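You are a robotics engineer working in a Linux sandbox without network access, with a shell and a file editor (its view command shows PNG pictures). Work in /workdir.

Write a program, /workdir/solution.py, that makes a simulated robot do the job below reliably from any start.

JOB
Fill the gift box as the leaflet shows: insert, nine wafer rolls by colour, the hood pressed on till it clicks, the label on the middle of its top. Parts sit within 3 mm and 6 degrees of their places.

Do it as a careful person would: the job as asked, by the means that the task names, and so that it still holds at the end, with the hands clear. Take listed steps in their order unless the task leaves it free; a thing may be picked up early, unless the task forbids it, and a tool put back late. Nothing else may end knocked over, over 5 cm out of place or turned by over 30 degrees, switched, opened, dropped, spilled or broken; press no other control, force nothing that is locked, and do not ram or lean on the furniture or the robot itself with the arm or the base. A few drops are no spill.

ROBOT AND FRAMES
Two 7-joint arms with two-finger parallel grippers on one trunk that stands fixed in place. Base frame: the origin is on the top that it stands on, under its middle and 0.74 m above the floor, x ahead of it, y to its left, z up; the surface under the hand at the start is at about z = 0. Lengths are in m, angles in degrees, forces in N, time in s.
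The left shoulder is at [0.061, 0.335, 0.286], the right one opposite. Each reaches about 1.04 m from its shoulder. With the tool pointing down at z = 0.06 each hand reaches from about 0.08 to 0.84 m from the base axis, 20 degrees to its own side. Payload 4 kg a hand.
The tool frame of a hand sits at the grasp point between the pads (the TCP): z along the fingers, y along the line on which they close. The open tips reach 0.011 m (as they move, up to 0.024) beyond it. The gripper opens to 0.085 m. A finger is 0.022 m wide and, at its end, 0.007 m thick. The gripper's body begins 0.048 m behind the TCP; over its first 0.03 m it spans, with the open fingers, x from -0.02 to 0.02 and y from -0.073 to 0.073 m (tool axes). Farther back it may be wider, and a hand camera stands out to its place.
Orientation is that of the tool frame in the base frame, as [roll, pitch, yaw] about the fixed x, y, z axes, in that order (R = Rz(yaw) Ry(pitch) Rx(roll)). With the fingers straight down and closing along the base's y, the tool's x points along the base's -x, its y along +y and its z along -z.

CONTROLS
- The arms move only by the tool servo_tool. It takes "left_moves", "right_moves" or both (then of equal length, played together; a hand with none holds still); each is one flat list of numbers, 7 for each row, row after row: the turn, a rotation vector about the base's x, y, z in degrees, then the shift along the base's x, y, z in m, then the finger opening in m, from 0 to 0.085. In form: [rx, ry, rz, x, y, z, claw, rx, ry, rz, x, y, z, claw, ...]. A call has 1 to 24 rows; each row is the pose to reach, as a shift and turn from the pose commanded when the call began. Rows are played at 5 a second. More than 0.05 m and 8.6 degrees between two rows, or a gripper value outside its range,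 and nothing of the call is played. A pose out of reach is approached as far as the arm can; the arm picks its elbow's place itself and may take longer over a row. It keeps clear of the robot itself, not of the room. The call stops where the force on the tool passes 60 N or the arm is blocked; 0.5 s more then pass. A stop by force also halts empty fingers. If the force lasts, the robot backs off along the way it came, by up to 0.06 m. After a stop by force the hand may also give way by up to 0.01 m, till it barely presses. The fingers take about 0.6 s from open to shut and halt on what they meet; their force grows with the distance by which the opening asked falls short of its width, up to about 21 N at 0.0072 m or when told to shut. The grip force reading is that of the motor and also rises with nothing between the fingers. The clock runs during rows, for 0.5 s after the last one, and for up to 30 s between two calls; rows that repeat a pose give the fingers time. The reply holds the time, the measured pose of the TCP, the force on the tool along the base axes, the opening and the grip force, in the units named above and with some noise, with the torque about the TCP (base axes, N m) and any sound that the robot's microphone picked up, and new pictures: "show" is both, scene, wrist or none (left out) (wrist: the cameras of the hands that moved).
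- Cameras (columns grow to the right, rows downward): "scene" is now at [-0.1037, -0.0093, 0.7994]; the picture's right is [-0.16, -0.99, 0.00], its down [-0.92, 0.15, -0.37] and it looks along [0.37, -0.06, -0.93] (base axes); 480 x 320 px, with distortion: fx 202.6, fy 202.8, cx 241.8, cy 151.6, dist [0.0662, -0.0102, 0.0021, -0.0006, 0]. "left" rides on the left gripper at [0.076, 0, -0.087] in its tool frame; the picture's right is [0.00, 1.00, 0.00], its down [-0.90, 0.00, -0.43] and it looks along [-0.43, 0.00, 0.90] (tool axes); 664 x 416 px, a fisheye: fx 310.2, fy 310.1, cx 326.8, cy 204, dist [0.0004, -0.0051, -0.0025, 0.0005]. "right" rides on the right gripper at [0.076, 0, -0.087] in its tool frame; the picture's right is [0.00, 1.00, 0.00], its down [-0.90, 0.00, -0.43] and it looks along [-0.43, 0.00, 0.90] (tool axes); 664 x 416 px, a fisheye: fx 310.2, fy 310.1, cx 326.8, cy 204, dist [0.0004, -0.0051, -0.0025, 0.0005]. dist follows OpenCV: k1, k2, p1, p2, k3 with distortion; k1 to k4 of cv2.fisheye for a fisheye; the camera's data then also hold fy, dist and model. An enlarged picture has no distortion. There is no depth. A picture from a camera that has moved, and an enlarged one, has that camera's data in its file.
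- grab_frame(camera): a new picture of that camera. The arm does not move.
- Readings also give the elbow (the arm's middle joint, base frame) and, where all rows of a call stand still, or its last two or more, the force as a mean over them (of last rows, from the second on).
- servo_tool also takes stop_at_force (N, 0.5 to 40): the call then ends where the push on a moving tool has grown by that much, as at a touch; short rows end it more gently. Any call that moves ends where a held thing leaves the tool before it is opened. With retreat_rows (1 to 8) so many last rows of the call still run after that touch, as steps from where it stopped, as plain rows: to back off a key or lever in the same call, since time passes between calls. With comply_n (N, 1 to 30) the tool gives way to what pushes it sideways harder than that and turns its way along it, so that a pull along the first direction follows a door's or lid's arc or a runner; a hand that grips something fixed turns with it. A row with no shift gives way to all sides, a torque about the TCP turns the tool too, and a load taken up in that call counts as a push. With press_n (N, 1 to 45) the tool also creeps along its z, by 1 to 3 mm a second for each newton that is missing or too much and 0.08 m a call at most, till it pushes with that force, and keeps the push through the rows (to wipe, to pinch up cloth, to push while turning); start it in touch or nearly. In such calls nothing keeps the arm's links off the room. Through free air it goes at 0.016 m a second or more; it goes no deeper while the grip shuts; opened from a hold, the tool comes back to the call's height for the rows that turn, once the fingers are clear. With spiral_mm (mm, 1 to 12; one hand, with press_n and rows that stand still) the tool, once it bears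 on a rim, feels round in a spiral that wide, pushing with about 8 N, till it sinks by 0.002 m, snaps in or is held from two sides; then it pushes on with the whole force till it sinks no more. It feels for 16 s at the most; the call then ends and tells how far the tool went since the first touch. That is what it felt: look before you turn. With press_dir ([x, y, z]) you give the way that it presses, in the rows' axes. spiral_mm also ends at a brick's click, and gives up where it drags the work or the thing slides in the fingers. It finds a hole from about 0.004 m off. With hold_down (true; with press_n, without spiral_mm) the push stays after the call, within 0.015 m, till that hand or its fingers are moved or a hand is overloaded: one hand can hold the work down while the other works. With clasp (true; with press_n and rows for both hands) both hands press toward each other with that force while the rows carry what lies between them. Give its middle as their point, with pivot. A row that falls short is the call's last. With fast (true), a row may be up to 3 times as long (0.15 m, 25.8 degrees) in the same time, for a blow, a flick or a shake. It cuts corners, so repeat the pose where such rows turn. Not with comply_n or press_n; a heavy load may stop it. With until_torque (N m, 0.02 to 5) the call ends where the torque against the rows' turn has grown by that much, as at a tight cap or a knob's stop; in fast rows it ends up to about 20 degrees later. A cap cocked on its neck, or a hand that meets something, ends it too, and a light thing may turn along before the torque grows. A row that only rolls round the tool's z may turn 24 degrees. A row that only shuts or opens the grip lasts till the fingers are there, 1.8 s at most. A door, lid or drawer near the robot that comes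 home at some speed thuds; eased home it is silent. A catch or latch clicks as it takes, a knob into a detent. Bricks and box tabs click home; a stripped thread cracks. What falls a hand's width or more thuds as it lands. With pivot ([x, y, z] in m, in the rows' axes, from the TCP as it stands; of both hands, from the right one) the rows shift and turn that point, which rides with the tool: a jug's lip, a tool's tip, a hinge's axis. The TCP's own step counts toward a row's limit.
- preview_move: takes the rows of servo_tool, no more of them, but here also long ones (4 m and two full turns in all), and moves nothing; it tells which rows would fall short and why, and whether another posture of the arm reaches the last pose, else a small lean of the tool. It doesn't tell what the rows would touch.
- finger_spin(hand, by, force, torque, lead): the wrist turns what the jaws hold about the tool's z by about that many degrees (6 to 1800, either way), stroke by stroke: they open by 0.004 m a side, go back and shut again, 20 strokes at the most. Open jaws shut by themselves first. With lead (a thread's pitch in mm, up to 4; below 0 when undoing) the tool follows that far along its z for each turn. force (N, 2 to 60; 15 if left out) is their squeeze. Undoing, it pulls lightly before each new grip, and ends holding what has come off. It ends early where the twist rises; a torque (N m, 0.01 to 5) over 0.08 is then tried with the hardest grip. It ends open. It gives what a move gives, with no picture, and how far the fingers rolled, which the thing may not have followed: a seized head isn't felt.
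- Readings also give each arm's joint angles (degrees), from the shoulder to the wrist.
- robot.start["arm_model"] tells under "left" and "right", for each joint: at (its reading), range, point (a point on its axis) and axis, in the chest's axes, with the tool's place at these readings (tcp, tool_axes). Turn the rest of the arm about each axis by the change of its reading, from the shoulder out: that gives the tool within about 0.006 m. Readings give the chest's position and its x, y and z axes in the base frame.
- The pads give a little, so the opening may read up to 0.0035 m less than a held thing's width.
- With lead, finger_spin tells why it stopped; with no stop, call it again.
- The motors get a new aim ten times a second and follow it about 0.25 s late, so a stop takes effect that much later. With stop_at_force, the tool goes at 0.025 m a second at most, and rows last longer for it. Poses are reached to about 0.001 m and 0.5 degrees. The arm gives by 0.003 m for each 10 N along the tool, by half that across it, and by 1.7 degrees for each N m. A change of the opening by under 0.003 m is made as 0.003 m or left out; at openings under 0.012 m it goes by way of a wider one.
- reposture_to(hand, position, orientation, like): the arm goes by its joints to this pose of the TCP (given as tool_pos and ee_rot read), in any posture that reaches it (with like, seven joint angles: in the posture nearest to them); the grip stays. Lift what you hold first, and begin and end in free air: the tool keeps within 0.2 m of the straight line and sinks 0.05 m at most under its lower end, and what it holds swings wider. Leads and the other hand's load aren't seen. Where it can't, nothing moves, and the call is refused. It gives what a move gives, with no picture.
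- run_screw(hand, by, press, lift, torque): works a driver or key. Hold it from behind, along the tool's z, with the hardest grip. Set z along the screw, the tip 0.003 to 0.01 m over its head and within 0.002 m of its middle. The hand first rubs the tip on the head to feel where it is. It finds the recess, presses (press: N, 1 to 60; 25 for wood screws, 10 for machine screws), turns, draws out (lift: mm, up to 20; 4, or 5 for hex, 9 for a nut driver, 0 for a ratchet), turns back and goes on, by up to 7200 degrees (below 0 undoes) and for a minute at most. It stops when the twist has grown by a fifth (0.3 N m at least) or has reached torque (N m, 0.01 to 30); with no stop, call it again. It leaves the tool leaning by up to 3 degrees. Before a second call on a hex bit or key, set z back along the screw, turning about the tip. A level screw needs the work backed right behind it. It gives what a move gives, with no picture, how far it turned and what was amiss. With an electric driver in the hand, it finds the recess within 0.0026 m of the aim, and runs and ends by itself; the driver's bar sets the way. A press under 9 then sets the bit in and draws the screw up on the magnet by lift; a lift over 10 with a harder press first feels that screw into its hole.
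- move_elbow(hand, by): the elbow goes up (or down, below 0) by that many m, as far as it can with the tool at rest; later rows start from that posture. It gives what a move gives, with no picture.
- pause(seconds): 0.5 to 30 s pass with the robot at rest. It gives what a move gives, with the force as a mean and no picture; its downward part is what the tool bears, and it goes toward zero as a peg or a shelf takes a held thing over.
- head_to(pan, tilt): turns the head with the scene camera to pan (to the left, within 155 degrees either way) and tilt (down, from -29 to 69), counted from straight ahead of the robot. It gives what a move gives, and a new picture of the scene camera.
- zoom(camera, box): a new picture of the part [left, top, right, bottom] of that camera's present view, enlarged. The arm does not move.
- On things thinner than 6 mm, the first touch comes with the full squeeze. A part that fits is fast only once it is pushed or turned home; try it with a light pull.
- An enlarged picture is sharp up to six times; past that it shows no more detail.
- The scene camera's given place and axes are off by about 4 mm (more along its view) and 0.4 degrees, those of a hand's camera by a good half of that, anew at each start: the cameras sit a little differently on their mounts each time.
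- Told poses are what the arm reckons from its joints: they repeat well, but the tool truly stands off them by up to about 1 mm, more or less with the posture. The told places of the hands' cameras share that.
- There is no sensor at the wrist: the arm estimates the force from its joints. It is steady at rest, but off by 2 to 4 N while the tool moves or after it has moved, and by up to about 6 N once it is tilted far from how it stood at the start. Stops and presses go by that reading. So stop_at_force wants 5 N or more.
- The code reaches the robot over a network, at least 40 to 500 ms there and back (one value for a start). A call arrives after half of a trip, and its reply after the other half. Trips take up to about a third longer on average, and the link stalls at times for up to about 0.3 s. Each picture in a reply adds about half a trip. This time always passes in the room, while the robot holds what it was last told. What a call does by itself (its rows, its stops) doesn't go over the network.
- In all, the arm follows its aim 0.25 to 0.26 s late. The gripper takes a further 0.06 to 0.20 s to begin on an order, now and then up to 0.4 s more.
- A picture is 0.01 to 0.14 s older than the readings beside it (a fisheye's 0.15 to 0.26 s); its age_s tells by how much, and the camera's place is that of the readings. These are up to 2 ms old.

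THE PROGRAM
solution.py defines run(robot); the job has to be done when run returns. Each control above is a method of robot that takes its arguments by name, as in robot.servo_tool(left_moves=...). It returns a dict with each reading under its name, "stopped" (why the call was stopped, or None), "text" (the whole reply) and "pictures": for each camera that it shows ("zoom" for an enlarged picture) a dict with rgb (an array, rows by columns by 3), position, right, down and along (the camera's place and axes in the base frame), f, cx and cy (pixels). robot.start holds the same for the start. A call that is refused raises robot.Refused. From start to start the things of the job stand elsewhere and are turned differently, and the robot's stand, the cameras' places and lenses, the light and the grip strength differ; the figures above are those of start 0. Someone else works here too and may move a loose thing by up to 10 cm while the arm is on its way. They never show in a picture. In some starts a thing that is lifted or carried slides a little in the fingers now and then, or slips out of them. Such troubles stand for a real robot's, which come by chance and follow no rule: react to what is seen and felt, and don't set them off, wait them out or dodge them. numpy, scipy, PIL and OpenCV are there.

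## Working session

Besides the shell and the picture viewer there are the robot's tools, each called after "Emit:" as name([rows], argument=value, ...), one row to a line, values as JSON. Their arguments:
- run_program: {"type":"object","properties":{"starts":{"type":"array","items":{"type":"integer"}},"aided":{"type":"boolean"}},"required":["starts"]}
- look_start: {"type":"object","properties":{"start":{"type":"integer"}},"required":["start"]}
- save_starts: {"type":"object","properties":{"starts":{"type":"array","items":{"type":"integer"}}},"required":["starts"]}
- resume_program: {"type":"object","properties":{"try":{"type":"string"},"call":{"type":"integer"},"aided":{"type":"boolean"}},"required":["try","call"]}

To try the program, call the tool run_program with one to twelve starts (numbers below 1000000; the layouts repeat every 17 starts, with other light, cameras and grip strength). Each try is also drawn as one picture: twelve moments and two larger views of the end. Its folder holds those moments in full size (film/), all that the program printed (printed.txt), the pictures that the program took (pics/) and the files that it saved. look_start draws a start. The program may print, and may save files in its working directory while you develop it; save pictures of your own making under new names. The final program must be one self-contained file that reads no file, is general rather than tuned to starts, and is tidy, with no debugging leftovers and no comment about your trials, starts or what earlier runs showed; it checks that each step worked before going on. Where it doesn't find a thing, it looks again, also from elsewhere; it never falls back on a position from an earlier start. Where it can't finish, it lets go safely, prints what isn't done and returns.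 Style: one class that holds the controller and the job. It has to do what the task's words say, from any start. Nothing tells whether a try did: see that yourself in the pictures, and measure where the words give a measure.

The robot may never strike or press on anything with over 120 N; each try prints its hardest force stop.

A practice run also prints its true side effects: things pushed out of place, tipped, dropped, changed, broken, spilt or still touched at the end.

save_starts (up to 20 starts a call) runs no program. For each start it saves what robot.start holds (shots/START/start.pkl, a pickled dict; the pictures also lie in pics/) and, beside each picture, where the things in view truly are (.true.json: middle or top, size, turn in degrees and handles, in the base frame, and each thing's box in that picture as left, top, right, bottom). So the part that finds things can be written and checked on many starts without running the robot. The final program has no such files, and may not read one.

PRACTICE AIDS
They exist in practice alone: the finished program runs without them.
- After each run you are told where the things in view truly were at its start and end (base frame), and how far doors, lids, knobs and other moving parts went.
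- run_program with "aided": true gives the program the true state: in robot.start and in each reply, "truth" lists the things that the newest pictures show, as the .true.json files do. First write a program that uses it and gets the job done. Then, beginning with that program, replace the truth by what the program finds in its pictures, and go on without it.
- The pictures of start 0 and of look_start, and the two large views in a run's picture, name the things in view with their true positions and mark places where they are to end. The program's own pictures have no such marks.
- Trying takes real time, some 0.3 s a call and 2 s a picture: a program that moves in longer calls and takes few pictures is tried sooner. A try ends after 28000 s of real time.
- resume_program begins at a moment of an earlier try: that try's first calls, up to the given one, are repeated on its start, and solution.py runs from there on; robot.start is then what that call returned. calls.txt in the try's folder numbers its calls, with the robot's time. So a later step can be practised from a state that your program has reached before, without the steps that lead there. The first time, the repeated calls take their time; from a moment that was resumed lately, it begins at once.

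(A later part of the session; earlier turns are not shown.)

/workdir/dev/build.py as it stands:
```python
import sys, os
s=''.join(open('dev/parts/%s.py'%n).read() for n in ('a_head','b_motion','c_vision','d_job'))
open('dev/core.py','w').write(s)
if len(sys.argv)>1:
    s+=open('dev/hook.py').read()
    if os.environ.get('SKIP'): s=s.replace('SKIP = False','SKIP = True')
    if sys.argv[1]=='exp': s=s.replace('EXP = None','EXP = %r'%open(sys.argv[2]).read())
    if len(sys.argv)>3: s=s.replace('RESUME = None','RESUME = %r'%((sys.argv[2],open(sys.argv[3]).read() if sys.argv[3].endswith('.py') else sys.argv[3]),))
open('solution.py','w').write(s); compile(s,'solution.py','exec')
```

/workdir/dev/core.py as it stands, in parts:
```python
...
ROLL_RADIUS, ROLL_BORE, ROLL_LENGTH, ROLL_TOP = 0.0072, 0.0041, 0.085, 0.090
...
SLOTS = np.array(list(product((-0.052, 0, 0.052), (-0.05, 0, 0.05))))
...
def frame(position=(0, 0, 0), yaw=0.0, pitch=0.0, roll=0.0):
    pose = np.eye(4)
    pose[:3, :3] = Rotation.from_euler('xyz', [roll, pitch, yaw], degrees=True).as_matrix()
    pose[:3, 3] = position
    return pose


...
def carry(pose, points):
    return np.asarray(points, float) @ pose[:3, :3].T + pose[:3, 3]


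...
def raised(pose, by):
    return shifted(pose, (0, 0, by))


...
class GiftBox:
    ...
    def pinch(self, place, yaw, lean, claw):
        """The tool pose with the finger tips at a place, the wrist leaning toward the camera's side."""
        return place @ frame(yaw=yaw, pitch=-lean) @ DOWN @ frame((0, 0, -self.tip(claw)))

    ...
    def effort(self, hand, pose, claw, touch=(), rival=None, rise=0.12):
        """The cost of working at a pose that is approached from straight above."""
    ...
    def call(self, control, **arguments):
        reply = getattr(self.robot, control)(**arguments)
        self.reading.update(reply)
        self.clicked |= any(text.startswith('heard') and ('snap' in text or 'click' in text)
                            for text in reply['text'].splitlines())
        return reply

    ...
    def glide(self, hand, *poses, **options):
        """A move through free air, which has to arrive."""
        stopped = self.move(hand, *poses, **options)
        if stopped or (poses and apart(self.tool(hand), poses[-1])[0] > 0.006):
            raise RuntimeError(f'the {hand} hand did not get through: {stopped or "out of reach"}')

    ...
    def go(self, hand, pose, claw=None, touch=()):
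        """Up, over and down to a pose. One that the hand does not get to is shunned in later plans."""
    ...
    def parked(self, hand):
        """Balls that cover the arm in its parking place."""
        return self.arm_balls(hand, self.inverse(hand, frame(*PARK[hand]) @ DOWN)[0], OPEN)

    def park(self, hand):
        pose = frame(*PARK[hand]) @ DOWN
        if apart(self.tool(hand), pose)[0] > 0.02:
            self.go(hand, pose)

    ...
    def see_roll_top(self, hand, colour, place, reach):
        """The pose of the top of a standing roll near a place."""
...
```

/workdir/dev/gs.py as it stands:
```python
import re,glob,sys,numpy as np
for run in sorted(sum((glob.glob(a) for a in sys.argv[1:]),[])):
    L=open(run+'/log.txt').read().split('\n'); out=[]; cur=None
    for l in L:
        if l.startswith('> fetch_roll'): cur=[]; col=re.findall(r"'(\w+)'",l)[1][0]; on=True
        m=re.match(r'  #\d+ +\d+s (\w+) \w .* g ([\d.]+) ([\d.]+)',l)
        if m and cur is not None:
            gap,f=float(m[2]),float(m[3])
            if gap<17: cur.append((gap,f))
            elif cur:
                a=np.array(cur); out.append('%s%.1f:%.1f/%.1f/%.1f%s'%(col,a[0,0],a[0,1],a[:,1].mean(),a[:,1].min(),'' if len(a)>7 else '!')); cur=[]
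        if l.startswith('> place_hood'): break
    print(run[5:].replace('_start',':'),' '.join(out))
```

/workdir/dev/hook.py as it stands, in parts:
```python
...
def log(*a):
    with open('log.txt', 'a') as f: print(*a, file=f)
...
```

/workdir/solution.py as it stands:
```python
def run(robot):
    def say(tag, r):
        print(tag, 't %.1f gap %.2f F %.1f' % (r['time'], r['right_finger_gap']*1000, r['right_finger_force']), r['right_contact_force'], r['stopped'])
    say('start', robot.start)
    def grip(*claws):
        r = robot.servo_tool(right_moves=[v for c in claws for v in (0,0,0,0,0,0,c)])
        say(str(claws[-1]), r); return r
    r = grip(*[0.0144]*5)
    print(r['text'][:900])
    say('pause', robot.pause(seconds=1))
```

```bash
cd /workdir; for r in runs/03[5-9]* runs/04[01]*; do if grep -q GRIP $r/log.txt 2>/dev/null; then echo $r; grep GRIP $r/log.txt | cut -c1-330; fi; done | head -70
```

```text
runs/035_start2
GRIP stock ['pink', 'pink', 'green', 'pink', 'chocolate', 'green', 'pink', 'chocolate', 'green']
GRIP 0 pink 0.0135 14.1/0.1! 14.1/0.0 z5.0 t0 s[16.0, 16.0] 14.1/0.1 | 14.1/0.1 14.1/0.0 z5.0 t0 s[16.0, 16.0] 14.1/0.1 | 14.1/0.0 14.1/0.1 z5.0 t1 s[16.0, 16.0] 14.1/0.1
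GRIP 1 pink 0.0135 13.1/0.0! 14.1/0.6 z17.0 t1 s[16.0, 16.0] 13.7/0.3 | 14.1/0.5 14.1/0.1 z16.0 t1 s[16.0, 16.0] 14.1/0.1 | 14.1/0.0 14.1/0.1 z5.0 t0 s[16.0, 16.0] 14.1/0.0
GRIP 2 green 0.013 14.1/1.9 14.1/2.3 z17.0 t0 s[16.0, 16.0] 14.1/1.8 | 14.1/2.1 14.1/2.2 z17.0 t1 s[16.0, 16.0] 14.1/2.6 | 14.1/2.2 14.1/2.0 z17.0 t1 s[16.0, 16.0] 14.1/1.9
GRIP 3 pink 0.0135 13.1/0.1! 13.1/0.3 z17.0 t1 s[16.0, 16.0] 13.1/0.0 | 13.1/0.1 13.1/0.0 z5.0 t0 s[16.0, 16.0] 13.1/0.0 | 13.1/0.1 13.1/0.0 z5.0 t0 s[16.0, 16.0] 13.1/0.1
GRIP 4 chocolate 0.014 14.8/0.5 14.8/0.9 z17.0 t0 s[16.0, 16.0] 14.8/1.2 | 14.4/1.7 14.4/0.7 z17.0 t1 s[16.0, 16.0] 14.4/1.6 | 14.8/0.7 14.8/0.8 z17.0 t1 s[16.0, 16.0] 14.8/1.0
GRIP 5 green 0.013 14.1/2.0 14.1/2.4 z17.0 t1 s[16.0, 16.0] 14.1/2.4 | 14.1/2.5 14.1/2.5 z17.0 t1 s[16.0, 16.0] 14.1/1.5 | 14.1/2.8 14.1/2.1 z17.0 t1 s[16.0, 16.0] 14.1/2.3
GRIP 6 pink 0.0135 13.1/0.1! 13.7/0.3 z17.0 t0 s[16.0, 16.0] 13.7/1.1 | 13.7/0.3 13.7/0.3 z16.0 t0 s[16.0, 16.0] 13.7/0.3 | 13.7/0.1 13.7/0.2 z5.0 t0 s[16.0, 16.0] 13.7/0.0
GRIP 7 chocolate 0.014 14.4/1.4 14.4/0.9 z16.0 t1 s[16.0, 16.0] 14.4/1.3 | 14.8/1.4 14.8/1.1 z16.0 t1 s[16.0, 16.0] 14.8/0.9 | 14.4/1.3 14.4/1.3 z17.0 t1 s[16.0, 16.0] 14.4/0.6
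GRIP 8 green 0.013 12.7/0.0! 13.1/1.1 z17.0 t0 s[16.0, 16.0] 13.1/1.2 | 13.7/0.9 13.7/1.1 z17.0 t0 s[16.0, 16.0] 13.7/0.6 | 13.7/0.0 13.7/0.1 z17.0 t1 s[16.0, 16.0] 13.7/0.5
runs/036_start2
GRIP stock ['pink', 'pink', 'green', 'pink', 'chocolate', 'green', 'pink', 'chocolate', 'green']
GRIP 0 pink 0.0125 270 13.1/1.2! 13.1/1.7 z17.0 t0 s[16.0, 16.0] 13.1/1.8 | 13.1/1.1! 13.1/1.6 z18.0 t1 s[16.0, 16.0] 13.1/1.4 | 13.1/1.3! 13.1/1.3 z17.0 t1 s[16.0, 16.0] 13.1/1.8
GRIP 1 pink 0.0125 270 14.1/2.7! 14.1/2.8 z17.0 t1 s[16.0, 16.0] 14.1/2.7 | 12.0/0.2! 12.0/0.2 z5.0 t0 s[16.0, 16.0] 12.0/0.1 | 12.0/0.1 12.0/0.1 z5.0 t0 s[16.0, 16.0] 12.0/0.0
GRIP 2 green 0.0125 195 13.7/2.8 13.7/2.8 z17.0 t0 s[16.0, 16.0] 13.7/3.6 | 13.7/3.1 13.7/3.7 z17.0 t0 s[16.0, 16.0] 13.7/3.9 | 13.7/2.6 13.7/2.5 z17.0 t0 s[16.0, 16.0] 13.7/2.9
GRIP 3 pink 0.0125 270 13.7/3.6 13.7/3.9 z16.0 t0 s[16.0, 16.0] 13.7/4.5 | 14.1/2.8 14.1/2.8 z16.0 t0 s[16.0, 16.0] 14.1/2.6 | 12.7/0.1! 13.7/1.3 z17.0 t1 s[16.0, 16.0] 13.7/1.5
GRIP 4 chocolate 0.0125 180 14.1/3.1 14.1/2.9 z17.0 t0 s[16.0, 16.0] 14.1/2.6 | 14.1/3.1! 13.7/2.1 z17.0 t0 s[16.0, 16.0] 13.7/2.3 | 13.7/2.0 13.7/2.4 z17.0 t1 s[16.0, 16.0] 13.7/2.3
GRIP 5 green 0.0125 195 13.7/2.4 13.7/2.7 z17.0 t1 s[16.0, 16.0] 13.7/2.5 | 13.1/4.5 13.1/3.4 z17.0 t0 s[16.0, 16.0] 13.1/4.6 | 13.7/2.9 13.7/2.8 z17.0 t0 s[16.0, 16.0] 13.7/3.2
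runs/037_start2
GRIP free 0.015 14.8/0.0 14.8/0.0
GRIP free 0.0145 14.8/0.0 14.8/0.1
GRIP free 0.014 14.1/0.1 14.1/0.1
GRIP free 0.0135 14.1/0.2 14.1/0.0
GRIP free 0.013 12.7/0.1 12.7/0.1
GRIP free 0.0125 12.7/0.0 12.7/0.0
GRIP free 0.012 11.6/0.1 11.6/0.1
GRIP 0 pink (0.014,) 14.4/1.0 14.8/1.2 14.4/1.5 14.8/0.9 14.4/1.4 14.8/1.1 14.4/1.6 14.8/0.6
GRIP 1 pink (0.0171, 0.014) 14.4/0.5 14.8/0.6 14.4/1.3 14.8/0.2 14.4/1.8 14.8/1.0 14.4/1.1 14.8/1.0
GRIP 2 green (0.0143,) 15.2/1.5 14.4/1.6 15.2/0.8 14.4/0.8 15.2/0.6 14.4/1.2 15.2/0.7 14.4/1.7
GRIP 3 pink (0.0174, 0.0143) 14.8/0.6 14.4/0.7 14.8/0.7 15.2/0.3 14.4/1.2 14.8/1.6 14.4/1.3 14.8/1.1
GRIP 4 chocolate (0.0168, 0.0137) 13.7/0.2! 14.1/0.2 14.1/0.2 14.1/0.1 14.1/0.0 14.1/0.1 14.1/0.0 14.1/0.0
GRIP 5 green (0.0137,) 17.3/0.0! 13.7/0.2 13.7/0.1 13.7/0.1 14.1/0.0 14.1/0.0 14.1/0.1 14.1/0.0
GRIP 6 pink (0.014,) 14.4/0.9 14.8/1.0 14.4/2.3 14.8/1.5 14.4/1.5 14.8/0.8 14.4/0.9 14.8/1.7
GRIP 7 chocolate (0.0171, 0.014) 14.4/1.4 14.8/0.8 14.4/1.1 14.8/0.9 14.4/1.1 14.8/0.9 14.4/1.0 14.8/0.9
GRIP 8 green (0.0175, 0.0145, 0.0133) 13.7/3.4 13.7/1.2! 14.8/0.1 14.8/0.0 14.8/0.0 14.8/0.2 14.8/0.0 14.8/0.0
runs/039_start10
GRIP 0 p 225 8 0.014 14.8/1.0 14.3/1.0 14.3/1.2 14.8/1.0 14.0/2.0 15.4 > 15.5
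GRIP 1 p 210 0 0.012 13.7/4.5 13.2/5.8 13.7/5.0 13.7/4.5 12.0/0.1! 15.6 > 10.5
GRIP 2 g 210 0 0.0135 14.3/2.3 13.7/4.5 14.0/3.2 13.2/0.1! 13.2/0.0 15.5 > 12.8
GRIP 3 p 210 8 0.0145 14.8/1.0 14.8/0.9 15.1/0.1 15.1/0.7 14.8/1.2 15.6 > 15.6
GRIP 4 c 60 0 0.014 16.0/0.0! 14.0/0.0 14.0/0.1 14.0/0.1 14.0/0.0 15.0 > 13.1
GRIP 5 g 300 0 0.012 12.3/0.0! 12.3/0.0 12.3/0.0 12.3/0.1 12.3/0.1 14.1 > 10.0
GRIP 6 p 210 14 0.0135 14.3/2.4 14.0/2.1 14.0/0.0! 14.0/0.1 14.0/0.0 15.6 > 12.4
GRIP 7 c 210 8 0.0145 15.1/0.4 14.8/1.3 14.8/0.8 15.1/0.7 15.1/0.9 15.5 > 15.4
GRIP 8 g 300 0 0.013 13.7/4.7 14.0/2.9 14.0/3.7 14.0/3.1 13.2/0.1! 14.2 > 12.7
GRIP G 29.9
runs/040_start7
GRIP 0 p 225 14 0.014 14.4/1.7 14.9/1.1 14.4/1.5 14.9/1.1 14.4/1.4 15.2 > 15.3
GRIP 1 p 225 8 0.012 13.7/2.7 13.7/2.8 13.2/3.5 13.7/2.9 13.7/2.4 15.3 > 15.2
GRIP 2 g 60 0 0.0135 14.4/1.8 14.4/2.0 14.4/2.0 14.4/2.4 14.4/2.6 15.0 > 15.1
GRIP 3 p 210 25 0.0145 15.1/0.9 14.9/1.7 15.1/0.6 14.9/0.7 15.1/0.9 15.6 > 15.6
GRIP 4 c 210 14 0.014 14.9/1.4 14.4/0.6! 14.4/1.5 14.9/0.2 14.4/0.7 15.5 > 14.7
GRIP 5 g 210 8 0.012 13.9/3.4 13.7/4.2 13.9/3.1 13.7/4.0 13.9/3.3 15.5 > 15.5
GRIP 7 c 210 20 0.0145 15.1/1.1 15.1/0.8 14.9/1.5 15.1/1.4 15.1/0.8 15.4 > 15.3
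GRIP 8 g 150 8 0.013 14.4/2.0 14.4/2.1 14.4/2.8 14.4/2.0 14.4/2.4 14.6 > 14.5
GRIP G 19.8
runs/041_start10
GRIP 0 p 225 8 0.0146 0.8(y) 1.1 0.4 0.1 0.0 0.2(n) 0.0 0.0 0.1 0.1 0.0(n) 0.0 0.0 0.1 15.4 > 15.3
GRIP 1 p 210 0 0.0148 0.5(y) 0.4 0.7 0.6 0.4 0.6(y) 1.1 1.3 0.8 0.6 0.6(y) 0.1 2.3 1.1 15.6 > 15.6
GRIP 2 g 210 0 0.015 0.6(y) 0.6 0.2 0.1 0.3 0.7(y) 1.1 0.7 0.4 0.1 0.1(y) 1.3 0.9 0.5 15.6 > 15.6
GRIP 3 p 210 8 0.0152 0.6(y) 0.9 0.4 0.5 0.0 0.0(n) 0.2 0.1 0.0 0.1 0.0(n) 0.1 0.1 0.2 15.5 > 15.7
GRIP 4 c 60 0 0.0146 0.5(y) 0.3 0.2 1.2 0.9 0.2(y) 0.2 1.6 1.5 0.3 0.1(y) 0.0 1.5 0.4 15.0 > 15.0
GRIP 5 g 300 0 0.0148 0.1(y) 0.1 0.6 1.1 0.8 1.1(y) 0.3 0.3 1.1 0.6 0.8(y) 0.9 0.7 0.2 14.2 > 14.0
GRIP 6 p 210 14 0.0144 1.1(y) 0.7 0.1 1.6 1.5 0.6(y) 1.8 1.2 0.6 2.5 1.2(y) 1.1 0.6 1.6 15.6 > 15.4
GRIP 7 c 210 8 0.0146 1.1(y) 0.8 0.7 0.3 1.1 1.1(y) 0.9 0.5 1.7 0.5 0.8(y) 0.7 1.4 1.2 15.5 > 15.3
GRIP 8 g 300 0 0.0144 0.3(y) 1.9 1.2 4.3 0.8 4.1(!y) 1.0 1.0 0.7 1.4 1.2(y) 0.8 1.6 1.2 14.2 > 14.2
GRIP G 33.8
```

```bash
cd /workdir; python dev/gs.py 'runs/05[12]_*' | cut -c1-230 | head -26
```

```text
051:37 p15.1:1.0/0.7/0.3 p14.5:1.6/1.1/0.5 p14.8:0.9/0.9/0.5 p14.8:0.8/0.6/0.2 c15.1:0.7/0.5/0.1 c14.5:1.7/1.4/1.0 g15.1:0.7/0.6/0.0 g14.5:0.9/0.9/0.5 g14.8:1.2/1.1/0.9
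051:48 p14.7:1.1/0.9/0.6 p15.0:0.5/0.6/0.2 p14.3:1.0/1.2/0.6 p14.3:0.8/0.7/0.2 c14.7:1.2/0.8/0.0 c14.7:1.3/0.7/0.3 g14.7:1.4/1.4/1.2 g14.7:0.9/0.7/0.3 g15.0:0.7/0.9/0.3
051:49 p14.4:1.0/1.1/0.5 p14.4:1.5/0.8/0.3 p14.9:0.2/0.7/0.2 p15.2:0.9/0.8/0.3 c15.2:0.9/0.6/0.0 c14.4:1.6/1.6/0.9 g15.2:0.8/0.8/0.4 g14.4:1.2/1.4/0.9 g14.9:1.0/1.0/0.6
051:50 p15.2:0.6/0.5/0.1 p14.4:1.2/1.3/0.8 p14.8:1.2/0.8/0.4 p13.6:3.7/4.2/3.7 c14.8:1.4/1.6/0.8 c14.8:0.9/0.7/0.1 g14.8:1.1/1.1/0.7 g14.8:1.5/1.5/0.9 g14.8:1.1/1.0/0.7
051:51 p15.1:0.5/0.6/0.1 p14.3:0.9/1.0/0.6 p14.9:1.1/1.1/0.7 p15.1:0.8/0.8/0.3 c14.9:0.8/1.2/0.8 c15.1:0.3/0.8/0.2 g14.9:1.3/1.5/1.3 g14.9:0.1/0.6/0.1 g14.9:0.7/0.6/0.0
051:52 p15.2:0.9/0.5/0.0 p14.4:1.4/1.0/0.5 p14.8:0.2/0.5/0.2 p16.8:0.0/1.2/0.0 c16.8:0.0/0.8/0.0 c14.4:0.9/0.9/0.5 g14.4:0.8/0.9/0.5 g15.2:1.3/1.1/0.7 g15.2:0.5/0.4/0.0
051:53 p14.4:1.2/1.0/0.7 p14.9:0.9/0.8/0.3 p15.1:0.4/0.3/0.0 p14.9:1.3/1.3/1.0 c14.4:1.1/1.0/0.7 c14.9:0.8/0.8/0.5 g14.9:0.8/0.8/0.5 g14.9:1.5/1.6/1.0 g15.1:0.6/1.0/0.6
051:54 p14.8:0.3/0.7/0.3 p15.2:0.4/0.7/0.4 p14.4:1.8/1.5/1.1 p14.8:1.6/1.2/0.9 c14.8:0.8/0.8/0.3 c14.4:1.7/1.5/1.1 g14.8:1.2/0.8/0.1 g15.2:0.8/0.9/0.4 g14.4:1.8/1.4/0.7
051:55 p15.1:0.2/0.7/0.2 p14.4:0.6/1.0/0.4 p14.4:0.7/0.7/0.3 p14.8:0.3/0.7/0.3 c15.1:1.1/0.7/0.0 c14.8:1.5/1.4/0.9 g14.8:1.2/0.9/0.5 g15.1:1.0/0.5/0.0 g14.8:1.4/1.3/0.8
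051:56 p15.1:1.0/0.9/0.3 p14.8:1.7/1.7/1.2 p13.7:4.1/4.7/4.1 p14.8:0.4/0.9/0.4 c15.1:0.6/0.9/0.6 c14.4:0.7/1.1/0.7 g15.1:1.0/0.8/0.4 g14.4:1.4/1.1/0.7 g14.8:1.0/0.7/0.5
051:57 p14.8:1.3/1.0/0.7 p14.8:1.2/0.6/0.3 p14.8:0.1/0.4/0.1 p14.8:0.0/0.1/0.0! p14.1:0.8/0.6/0.0 c14.8:0.1/0.8/0.1 c14.8:0.1/0.1/0.1! c14.1:0.9/0.6/0.1 g15.2:1.1/0.9/0.3 g14.8:1.1/1.3/0.7 g14.8:0.0/0.1/0.0! g14.4:0.2/0.4/0.2
051:58 p14.4:1.0/0.9/0.4 p14.8:1.2/1.3/1.0 p14.8:1.1/0.9/0.5 p15.3:0.4/0.6/0.4 c14.8:1.0/1.3/1.0 c14.8:0.7/0.7/0.1 g15.3:1.2/0.8/0.0 g14.4:1.7/1.5/1.0 g14.8:0.4/0.9/0.2
052:54 p14.8:0.8/0.6/0.2 p15.2:0.7/0.7/0.4 p14.4:1.5/1.5/1.1 p14.8:1.5/1.2/0.8 c14.8:1.2/1.0/0.6 c15.2:0.8/0.7/0.3 g14.8:1.1/0.9/0.2 g14.8:1.2/0.7/0.4 g15.2:0.4/0.4/0.2
052:59 p15.2:0.7/0.7/0.4 p14.5:1.7/1.2/0.8 p14.7:0.5/0.9/0.5 p14.7:0.8/0.9/0.3 c14.7:0.9/0.9/0.3 c14.5:1.6/1.6/0.9 g14.5:1.2/1.4/0.9 g14.7:1.2/0.9/0.6 g14.7:0.1/0.7/0.1
052:61 p14.4:0.9/0.8/0.3 p14.8:1.2/1.0/0.5 p14.8:0.1/0.2/0.0 p14.4:1.4/1.1/0.7 c14.8:1.2/1.4/0.9 c15.2:0.6/0.8/0.4 g14.8:1.5/1.3/0.8 g15.2:0.7/0.8/0.3 g14.4:0.7/0.9/0.2
052:62 p14.4:0.9/1.1/0.7 p14.8:0.8/0.9/0.5 p15.1:0.5/0.6/0.1 p14.8:1.5/1.2/0.8 c14.4:0.0/0.1/0.0! c14.8:0.0/0.1/0.0! c14.8:0.9/0.8/0.4 c15.1:0.5/0.6/0.2 g14.4:1.5/1.1/0.7 g14.8:0.6/1.0/0.6 g15.1:0.4/0.5/0.0
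052:63 p14.7:1.3/1.4/1.1 p15.1:1.3/0.8/0.5 p14.7:1.4/1.3/0.8 p15.1:1.4/0.8/0.3 c15.1:0.7/0.5/0.1 c14.5:0.4/0.7/0.4 g15.1:0.6/0.4/0.1 g14.5:1.0/1.0/0.6 g14.7:1.1/1.1/0.6
052:64 p14.8:0.2/0.9/0.2 p14.4:1.4/1.4/0.8 p14.8:1.1/0.9/0.6 p14.8:0.9/0.9/0.5 c15.2:0.7/0.6/0.4 c14.4:1.4/1.1/0.6 g15.2:0.1/0.4/0.1 g14.4:1.0/1.1/0.9 g14.8:1.4/1.0/0.4
052:65 p14.1:0.0/0.4/0.0 p14.7:1.0/0.9/0.5 p15.3:0.7/0.6/0.0 p14.4:0.3/0.9/0.3 c14.7:0.6/0.9/0.4 c15.3:1.4/1.0/0.7 g14.7:0.8/1.2/0.8 g14.7:0.9/0.8/0.4 g14.1:0.1/0.5/0.1
052:66 p14.3:1.1/1.0/0.6 p14.9:1.2/1.1/0.5 p15.1:0.9/0.8/0.3 p14.9:1.2/1.5/1.0 c15.1:1.2/0.8/0.4 c14.9:1.0/1.4/0.9 g15.1:0.3/0.5/0.2 g14.9:1.5/1.3/0.8 g14.9:0.5/0.8/0.3
052:67 p15.1:0.9/0.5/0.2 p14.4:1.0/1.1/0.7 p14.4:1.0/0.9/0.6 p13.7:4.9/4.7/4.0 c15.1:1.0/0.8/0.5 c14.4:1.0/1.2/1.0 g14.9:1.5/1.4/1.1 g14.9:1.4/1.1/0.6 g15.1:0.9/0.7/0.1
052:68 p14.4:1.1/0.9/0.3 p14.4:1.0/0.8/0.4 p14.8:0.9/0.8/0.0 p14.8:1.0/0.6/0.2 c14.8:1.7/1.2/0.8 c14.8:0.6/0.6/0.3 g15.2:0.2/0.6/0.0 g14.4:0.8/1.0/0.8 g14.4:1.2/0.7/0.5
052:69 p15.2:0.9/0.5/0.2 p14.4:1.3/0.8/0.1 p14.4:0.8/0.7/0.4 p14.7:1.0/1.0/0.5 c14.7:0.9/1.3/0.9 c14.7:0.8/0.6/0.3 g14.7:0.6/0.5/0.0 g15.2:0.6/0.6/0.1 g14.7:1.2/1.6/1.1
052:70 p15.2:0.1/0.4/0.1 p14.4:0.2/0.8/0.2 p14.9:0.0/0.7/0.0 p15.2:0.8/0.8/0.2 c15.2:0.5/0.7/0.2 c14.4:0.7/0.9/0.4 g14.9:1.1/1.1/0.8 g14.9:1.1/0.9/0.4 g15.2:0.4/0.4/0.0
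```

```bash
cd /workdir; for k in "051_start50 13.6" "051_start56 13.7" "052_start67 13.7" "051_start52 16.8"; do set -- $k; echo == $1; grep -n -m1 -B2 -A3 " g $2 " runs/$1/log.txt | cut -c1-170; done
cat > dev/x1.py <<'E'
from collections import Counter
def run(robot):
    def grip(*claws):
        return robot.servo_tool(right_moves=[v for c in claws for v in (0,0,0,0,0,0,c)])
    robot.servo_tool(right_moves=[0,0,0,0,0,.02,.03, 0,0,0,0,0,.04,.03, 0,0,0,0,0,.04,.03])
    for rows in ([.0144]*5, [.0144]):
        out=Counter()
        for i in range(100):
            a=grip(.03,.03)
            r=grip(*rows)
            out['%.1f/%.1fs'%(r['right_finger_gap']*1000, round((r['time']-a['time'])*5)/5)]+=1
        print(len(rows), sorted(out.items()))
E
cp dev/x1.py solution.py
```

```text
== 051_start50
256-  #137 290s ser r [266.9, -370.0, 100.8] [179.8, -8.0, -149.9] F [0.8, -0.4, 1.0] g 30.4 0.1   
257-       err [-0.3 0.2 0.2|0.2 0.1 0.1]
258:  #138 292s ser r [267.1, -370.0, 100.9] [179.8, -7.9, -149.9] F [0.8, -0.5, 1.3] g 13.6 3.7   
259-  #139 293s ser r [266.7, -369.9, 116.3] [-179.8, -8.1, -150.0] F [-1.4, -0.3, 0.7] g 13.6 4.0   
260-       err [-0.5 0.3 -0.3|-0.2 -0.0 0.0]
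261-  z140 stays -1.5
== 051_start56
204-  #113 233s ser r [214.5, -119.3, 100.0] [-179.8, -0.2, -90.3] F [0.7, 0.8, -0.7] g 30.2 0.0   
205-       err [-0.4 0.1 0.0|-0.2 -0.2 -0.3]
206:  #114 235s ser r [214.4, -119.3, 99.9] [-179.8, -0.2, -90.3] F [0.6, 0.6, -0.6] g 13.7 4.1   
207-  #115 237s ser r [215.0, -119.5, 116.2] [-179.8, -0.1, -89.8] F [1.1, 0.8, -0.7] g 13.7 5.1   
208-       err [0.1 -0.1 0.2|-0.1 -0.2 0.2]
209-  z116 stays 0.0
== 052_start67
255-  #136 271s ser r [265.6, -370.3, 100.3] [-179.8, -8.2, -150.2] F [1.0, 0.5, -1.1] g 30.4 0.0   
256-       err [0.0 0.4 -0.3|-0.3 0.1 -0.2]
257:  #137 273s ser r [265.7, -370.3, 100.4] [-179.8, -8.2, -150.3] F [1.0, 0.5, -1.0] g 13.7 4.9   
258-  #138 274s ser r [265.6, -370.8, 116.9] [-180.0, -7.5, -149.7] F [2.1, 0.6, -1.4] g 13.7 5.2   
259-       err [0.0 -0.1 0.3|0.3 -0.4 0.3]
260-  z139 stays 0.5
== 051_start52
256-  #139 251s ser r [267.7, -371.2, 100.3] [179.8, 8.1, -0.3] F [-1.1, -1.3, -0.6] g 29.6 0.1   
257-       err [-0.0 0.3 -0.3|-0.2 0.1 -0.3]
258:  #140 253s ser r [267.7, -371.2, 100.3] [179.8, 8.1, -0.3] F [-1.2, -1.3, -0.6] g 16.8 0.0  STOP stopped in row 5 (right hand): the held thing left the tool; the com
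259-  #141 254s ser r [267.3, -371.2, 116.7] [179.8, 8.1, -0.3] F [-1.5, 0.1, -0.6] g 14.4 1.5   
260-       err [-0.4 0.3 0.1|-0.2 0.1 -0.3]
261-  z142 stays 0.0
```

Emit:
resume_program(try="087_start2034", call=209)

```text
start 2034: the program ran to its end; ended at 914 s after 401 calls; force stops 0; side effects: none; picture: runs/089_start2034/film.png
truly, at the start (base frame, m): gift box base middle [0.272, 0.004, 0.01], turned 122.0 degrees; holed insert middle [0.213, 0.228, 0.015], turned 81.0 degrees; pink wafer roll middle [0.215, -0.168, 0.048], turned -90.0 degrees; pink wafer roll middle [0.215, -0.22, 0.048], turned -90.0 degrees; pink wafer roll middle [0.215, -0.272, 0.048], turned -90.0 degrees; pink wafer roll middle [0.265, -0.168, 0.048], turned -90.0 degrees; chocolate wafer roll middle [0.265, -0.22, 0.048], turned -90.0 degrees; chocolate wafer roll middle [0.265, -0.272, 0.048], turned -90.0 degrees; green wafer roll middle [0.315, -0.168, 0.048], turned -90.0 degrees; green wafer roll middle [0.315, -0.22, 0.048], turned -90.0 degrees; green wafer roll middle [0.315, -0.272, 0.048], turned -90.0 degrees; gift label middle [0.381, 0.076, 0.046], turned -105.0 degrees; clear hood middle [0.338, 0.246, 0.043], turned -98.0 degrees; leaflet middle [0.573, 0.01, 0.133], turned -94.0 degrees; label block middle [0.406, 0.069, 0.023], turned -105.0 degrees; roll rack middle [0.265, -0.22, 0.015], turned -90.0 degrees
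truly, at the end (base frame, m): gift box base middle [0.27, 0.007, 0.01], turned 122.0 degrees; holed insert middle [0.271, 0.007, 0.019], turned 122.0 degrees; pink wafer roll middle [0.316, -0.041, 0.047], turned -102.0 degrees; pink wafer roll middle [0.247, 0.067, 0.047], turned -88.0 degrees; pink wafer roll middle [0.252, 0.014, 0.047], turned 92.0 degrees; pink wafer roll middle [0.269, -0.014, 0.047], turned -72.0 degrees; chocolate wafer roll middle [0.298, -0.014, 0.047], turned -57.0 degrees; chocolate wafer roll middle [0.265, 0.04, 0.047], turned -73.0 degrees; green wafer roll middle [0.315, -0.168, 0.048], turned -90.0 degrees; green wafer roll middle [0.315, -0.22, 0.048], turned -90.0 degrees; green wafer roll middle [0.315, -0.272, 0.048], turned -90.0 degrees; gift label middle [0.381, 0.076, 0.046], turned -105.0 degrees; clear hood middle [0.338, 0.246, 0.043], turned -98.0 degrees; roll rack middle [0.265, -0.22, 0.015], turned -90.0 degrees; label block middle [0.406, 0.069, 0.023], turned -105.0 degrees; leaflet middle [0.573, 0.01, 0.133], turned -94.0 degrees
5 [('14.4/1.6s', 3), ('14.4/1.8s', 58), ('14.4/2.0s', 36), ('14.4/2.2s', 3)]
1 [('14.4/0.8s', 8), ('14.4/1.0s', 53), ('14.4/1.2s', 35), ('14.4/1.4s', 4)]
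```

```bash
cd /workdir; cat > dev/x1.py <<'E'
from collections import Counter
def run(robot):
    def say(tag, r):
        print(tag, 't %.2f gap %.2f F %.1f' % (r['time'], r['right_finger_gap']*1000, r['right_finger_force']), (r['stopped'] or '')[:60])
    def grip(*claws):
        return robot.servo_tool(right_moves=[v for c in claws for v in (0,0,0,0,0,0,c)])
    say('one', grip(.0144))
    for i in range(3): say('pause', robot.pause(seconds=.5))
    say('again', grip(.0144,.0144))
    out=[]
    for i in range(60):
        a=grip(.03,.03)
        r=grip(.0144)
        out.append('%.1f/%.1f%s'%(r['right_finger_gap']*1000, r['right_finger_force'], '!' if r['stopped'] else ''))
    print(' '.join(out))
E
cp dev/x1.py solution.py
```

```text
(no output)
```

Emit:
resume_program(try="087_start2034", call=209)

```text
start 2034: the program ran to its end; ended at 513 s after 125 calls; force stops 0; side effects: gift green broken; gift green is still touched; picture: runs/090_start2034/film.png
truly, at the start (base frame, m): gift box base middle [0.272, 0.004, 0.01], turned 122.0 degrees; holed insert middle [0.213, 0.228, 0.015], turned 81.0 degrees; pink wafer roll middle [0.215, -0.168, 0.048], turned -90.0 degrees; pink wafer roll middle [0.215, -0.22, 0.048], turned -90.0 degrees; pink wafer roll middle [0.215, -0.272, 0.048], turned -90.0 degrees; pink wafer roll middle [0.265, -0.168, 0.048], turned -90.0 degrees; chocolate wafer roll middle [0.265, -0.22, 0.048], turned -90.0 degrees; chocolate wafer roll middle [0.265, -0.272, 0.048], turned -90.0 degrees; green wafer roll middle [0.315, -0.168, 0.048], turned -90.0 degrees; green wafer roll middle [0.315, -0.22, 0.048], turned -90.0 degrees; green wafer roll middle [0.315, -0.272, 0.048], turned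 -90.0 degrees; gift label middle [0.381, 0.076, 0.046], turned -105.0 degrees; clear hood middle [0.338, 0.246, 0.043], turned -98.0 degrees; leaflet middle [0.573, 0.01, 0.133], turned -94.0 degrees; label block middle [0.406, 0.069, 0.023], turned -105.0 degrees; roll rack middle [0.265, -0.22, 0.015], turned -90.0 degrees
truly, at the end (base frame, m): gift box base middle [0.27, 0.007, 0.01], turned 122.0 degrees; holed insert middle [0.271, 0.007, 0.019], turned 122.0 degrees; pink wafer roll middle [0.316, -0.041, 0.047], turned -102.0 degrees; pink wafer roll middle [0.247, 0.067, 0.047], turned -88.0 degrees; pink wafer roll middle [0.252, 0.014, 0.047], turned 92.0 degrees; pink wafer roll middle [0.269, -0.014, 0.047], turned -72.0 degrees; chocolate wafer roll middle [0.298, -0.014, 0.047], turned -57.0 degrees; chocolate wafer roll middle [0.265, 0.04, 0.047], turned -73.0 degrees; green wafer roll middle [0.314, -0.167, 0.048], turned -84.0 degrees; green wafer roll middle [0.315, -0.22, 0.048], turned -90.0 degrees; green wafer roll middle [0.315, -0.272, 0.048], turned -90.0 degrees; gift label middle [0.381, 0.076, 0.046], turned -105.0 degrees; clear hood middle [0.338, 0.246, 0.043], turned -98.0 degrees; roll rack middle [0.265, -0.22, 0.015], turned -90.0 degrees; label block middle [0.406, 0.069, 0.023], turned -105.0 degrees; leaflet middle [0.573, 0.01, 0.133], turned -94.0 degrees
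one t 369.30 gap 10.80 F 20.0 
pause t 370.40 gap 14.40 F 0.0 
pause t 371.40 gap 14.40 F 0.0 
pause t 372.50 gap 14.40 F 0.1 
again t 373.10 gap 14.40 F 0.1 stopped in row 1 (right hand): the held thing left the tool;
14.4/0.1 14.4/0.0 14.4/0.1 14.4/0.0 14.4/0.0 14.4/0.0 14.4/0.0 14.4/0.1 14.4/0.0 14.4/0.0 14.4/0.0 14.4/0.1 14.4/0.1 14.4/0.0 14.4/0.0 14.4/0.1 14.4/0.0 14.4/0.2 14.4/0.1 14.4/0.1 14.4/0.1 14.4/0.0 14.4/0.0 14.4/0.1 14.4/0.0 14.4/0.0 14.4/0.1 14.4/0.1 14.4/0.0 14.4/0.0 14.4/0.0 14.4/0.0 14.4/0.0 14.4/0.0 14.4/0.1 14.4/0.0 14.4/0.1 14.4/0.0 14.4/0.0 14.4/0.1 14.4/0.0 14.4/0.1 14.4/0.1 14.4/0.0 14.4/0.0 14.4/0.1 14.4/0.1 14.4/0.0 14.4/0.2 14.4/0.1 14.4/0.1 14.4/0.2 14.4/0.1 14.4/0.0 14.4/0.2 14.4/0.1 14.4/0.1 14.4/0.1 14.4/0.1 14.4/0.1
```

```bash
cd /workdir
cat > dev/x1.py <<'E'
def run(robot):
    def grip(*claws):
        return robot.servo_tool(right_moves=[v for c in claws for v in (0,0,0,0,0,0,c)])
    out=[]
    for i in range(60):
        if i: grip(.03)
        grip(.0176)
        r=grip(.0144)
        out.append('%.1f/%.1f%s'%(r['right_finger_gap']*1000, r['right_finger_force'], '!' if r['stopped'] else ''))
        if r['right_finger_force']>10: break
    print(' '.join(out))
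E
cp dev/x1.py solution.py; cmp dev/core.py dev/clean_087.py && echo same
```

```text
same
```

Emit:
resume_program(try="087_start2034", call=209)

```text
start 2034: the program ran to its end; ended at 568 s after 179 calls; force stops 0; side effects: gift green is still touched; picture: runs/091_start2034/film.png
truly, at the start (base frame, m): gift box base middle [0.272, 0.004, 0.01], turned 122.0 degrees; holed insert middle [0.213, 0.228, 0.015], turned 81.0 degrees; pink wafer roll middle [0.215, -0.168, 0.048], turned -90.0 degrees; pink wafer roll middle [0.215, -0.22, 0.048], turned -90.0 degrees; pink wafer roll middle [0.215, -0.272, 0.048], turned -90.0 degrees; pink wafer roll middle [0.265, -0.168, 0.048], turned -90.0 degrees; chocolate wafer roll middle [0.265, -0.22, 0.048], turned -90.0 degrees; chocolate wafer roll middle [0.265, -0.272, 0.048], turned -90.0 degrees; green wafer roll middle [0.315, -0.168, 0.048], turned -90.0 degrees; green wafer roll middle [0.315, -0.22, 0.048], turned -90.0 degrees; green wafer roll middle [0.315, -0.272, 0.048], turned -90.0 degrees; gift label middle [0.381, 0.076, 0.046], turned -105.0 degrees; clear hood middle [0.338, 0.246, 0.043], turned -98.0 degrees; leaflet middle [0.573, 0.01, 0.133], turned -94.0 degrees; label block middle [0.406, 0.069, 0.023], turned -105.0 degrees; roll rack middle [0.265, -0.22, 0.015], turned -90.0 degrees
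truly, at the end (base frame, m): gift box base middle [0.27, 0.007, 0.01], turned 122.0 degrees; holed insert middle [0.271, 0.007, 0.019], turned 122.0 degrees; pink wafer roll middle [0.316, -0.041, 0.047], turned -102.0 degrees; pink wafer roll middle [0.247, 0.067, 0.047], turned -88.0 degrees; pink wafer roll middle [0.252, 0.014, 0.047], turned 92.0 degrees; pink wafer roll middle [0.269, -0.014, 0.047], turned -72.0 degrees; chocolate wafer roll middle [0.298, -0.014, 0.047], turned -57.0 degrees; chocolate wafer roll middle [0.265, 0.04, 0.047], turned -73.0 degrees; green wafer roll middle [0.316, -0.168, 0.048], turned -75.0 degrees; green wafer roll middle [0.315, -0.22, 0.048], turned -90.0 degrees; green wafer roll middle [0.315, -0.272, 0.048], turned -90.0 degrees; gift label middle [0.381, 0.076, 0.046], turned -105.0 degrees; clear hood middle [0.338, 0.246, 0.043], turned -98.0 degrees; roll rack middle [0.265, -0.22, 0.015], turned -90.0 degrees; label block middle [0.406, 0.069, 0.023], turned -105.0 degrees; leaflet middle [0.573, 0.01, 0.133], turned -94.0 degrees
14.9/0.9 15.1/0.2 14.4/1.6 14.9/0.9 14.9/0.7 15.1/0.6 14.4/1.8 14.9/1.2 14.9/0.7 15.1/1.1 14.4/1.5 14.9/1.0 14.9/1.2 15.1/0.6 14.4/1.4 14.9/1.5 14.9/1.4 15.1/0.7 14.4/1.6 14.9/1.2 14.9/0.6 15.1/0.4 14.4/1.7 14.9/1.2 14.9/0.5 15.1/1.0 14.4/1.9 14.9/1.5 14.9/1.3 14.9/0.1 14.4/1.3 14.9/1.2 14.9/0.7 14.9/0.4 14.4/1.1 14.9/1.0 14.9/0.7 14.9/0.7 14.4/1.4 14.9/1.2 14.9/0.6 14.9/0.9 15.1/0.4 14.4/1.3 14.9/1.0 14.9/0.7 14.9/0.8 15.1/0.3 14.4/1.3 14.9/1.3 14.9/0.6 15.1/0.8 14.4/1.2 14.4/0.6 14.9/1.1 14.9/0.7 14.4/1.5 14.4/1.5 14.9/1.4 14.9/1.2
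```

```bash
cd /workdir; cat > dev/e21.py <<'E'
import random
hand='right'; rnd=random.Random(K)
def rows(*claws):
    r=g.call('servo_tool', right_moves=[v for c in claws for v in (0,0,0,0,0,0,c)]); g.claw[hand]=claws[-1]
    return r['right_finger_gap']*1000, r['right_finger_force'], int(bool(r['stopped']))
globals().update(locals())
g.park('left')
MODES={'A':((.03,),.0144),'B':((.03,.0175),.0144),'C':((.03,),.0148),'D':((.03,.0179),.0148)}
for slot in range(9):
    colour=g.stock[slot]; top0=frame(carry(g.at['rack'],(*SLOTS[slot],ROLL_TOP)))
    opts=[]
    for lean in (0,8,-8,14,20):
        hold=g.pinch(frame((0.005*np.tan(np.radians(lean)),0,-0.014+0.0001*abs(lean))),0,lean,0)
        for yaw in range(0,360,15):
            opts.append((abs(lean)+g.effort(hand,top0@frame(yaw=yaw)@hold,.03,('stock',),g.parked('left')),lean,yaw,hold))
    cost,lean,yaw,hold=min(opts,key=lambda o:o[0])
    if cost>300: continue
    top=top0@frame(yaw=yaw)
    g.go(hand, raised(top@hold,.04), .03)
    top=g.see_roll_top(hand,colour,top[:3,3],.014)@frame(yaw=yaw)
    g.glide(hand, raised(top@hold,.025), top@hold, step=.01)
    for i in range(40):
        mode=rnd.choice('ABCD'); pre,c=MODES[mode]
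        o=rows(*pre); a=rows(c); b=rows(c,c)
        log('GRIP',slot,colour[0],lean,i,mode,'%.1f %.1f %.1f %d %.1f %.1f %d'%(o[0],*a,*b))
        if a[1]>8 or b[1]>8: break
    rows(.03,.03)
    g.glide(hand, raised(top@hold,.04))
g.grip(hand,0); log('GRIPG',g.reading['right_finger_force'])
E
python dev/build.py exp dev/e21.py; grep -n "EXP" -A14 dev/hook.py | sed -n 1,60p | cut -c1-170
```

```text
86:EXP = None
87-NAMES={'gift box base':'base','holed insert':'insert','clear hood':'hood','roll rack':'rack','label block':'block','leaflet':'leaflet'}
88-def from_truth(g, T):
89-    for t in T:
90-        if t['name'] in NAMES: g.at[NAMES[t['name']]] = frame([*t['centre'][:2], 0], t['yaw'])
91-def truth(g, tag, *names, cam='scene'):
92-    T = g.robot.grab_frame(camera=cam)['truth']
93-    log('  T', tag, ' | '.join('%s %s yaw %s tilt %s z %s' % (t['name'][-5:], [round(v*1000) for v in t['centre']], t['yaw'], t['tilt'], [round(v*1000) for v in t['foo
94-    return T
95-def verdict(g):
96-    T = g.robot.grab_frame(camera='scene')['truth']; pickle.dump(T, open('end.pkl', 'wb')); d = {t['name']: t for t in T}
97-    if 'gift box base' not in d: return log('V no base')
98-    b = d['gift box base']; B = frame([*b['centre'][:2], 0], b['yaw']); out = []
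99-    for n in ('holed insert', 'clear hood', 'gift label'):
100-        if n in d: out.append('%s %s y%d t%d' % (n[-5:], np.round(carry(inv(B), d[n]['centre'])*1000, 1), (d[n]['yaw']-b['yaw']+90) % 180-90, d[n]['tilt']))
--
109:        elif EXP:
110:            g = Dev(Spy(robot)); globals().update(g=g, K=int(os.getcwd().split('start')[-1].split('_')[0].split('/')[0]) if 'start' in os.getcwd() else os.getcwd()); 
111-        else:
112-            g = Dev(Spy(robot)); g.run()
113-            if 'truth' in robot.start: verdict(g)
114-    except Exception:
115-        log(traceback.format_exc()); print(traceback.format_exc()[-400:])
```

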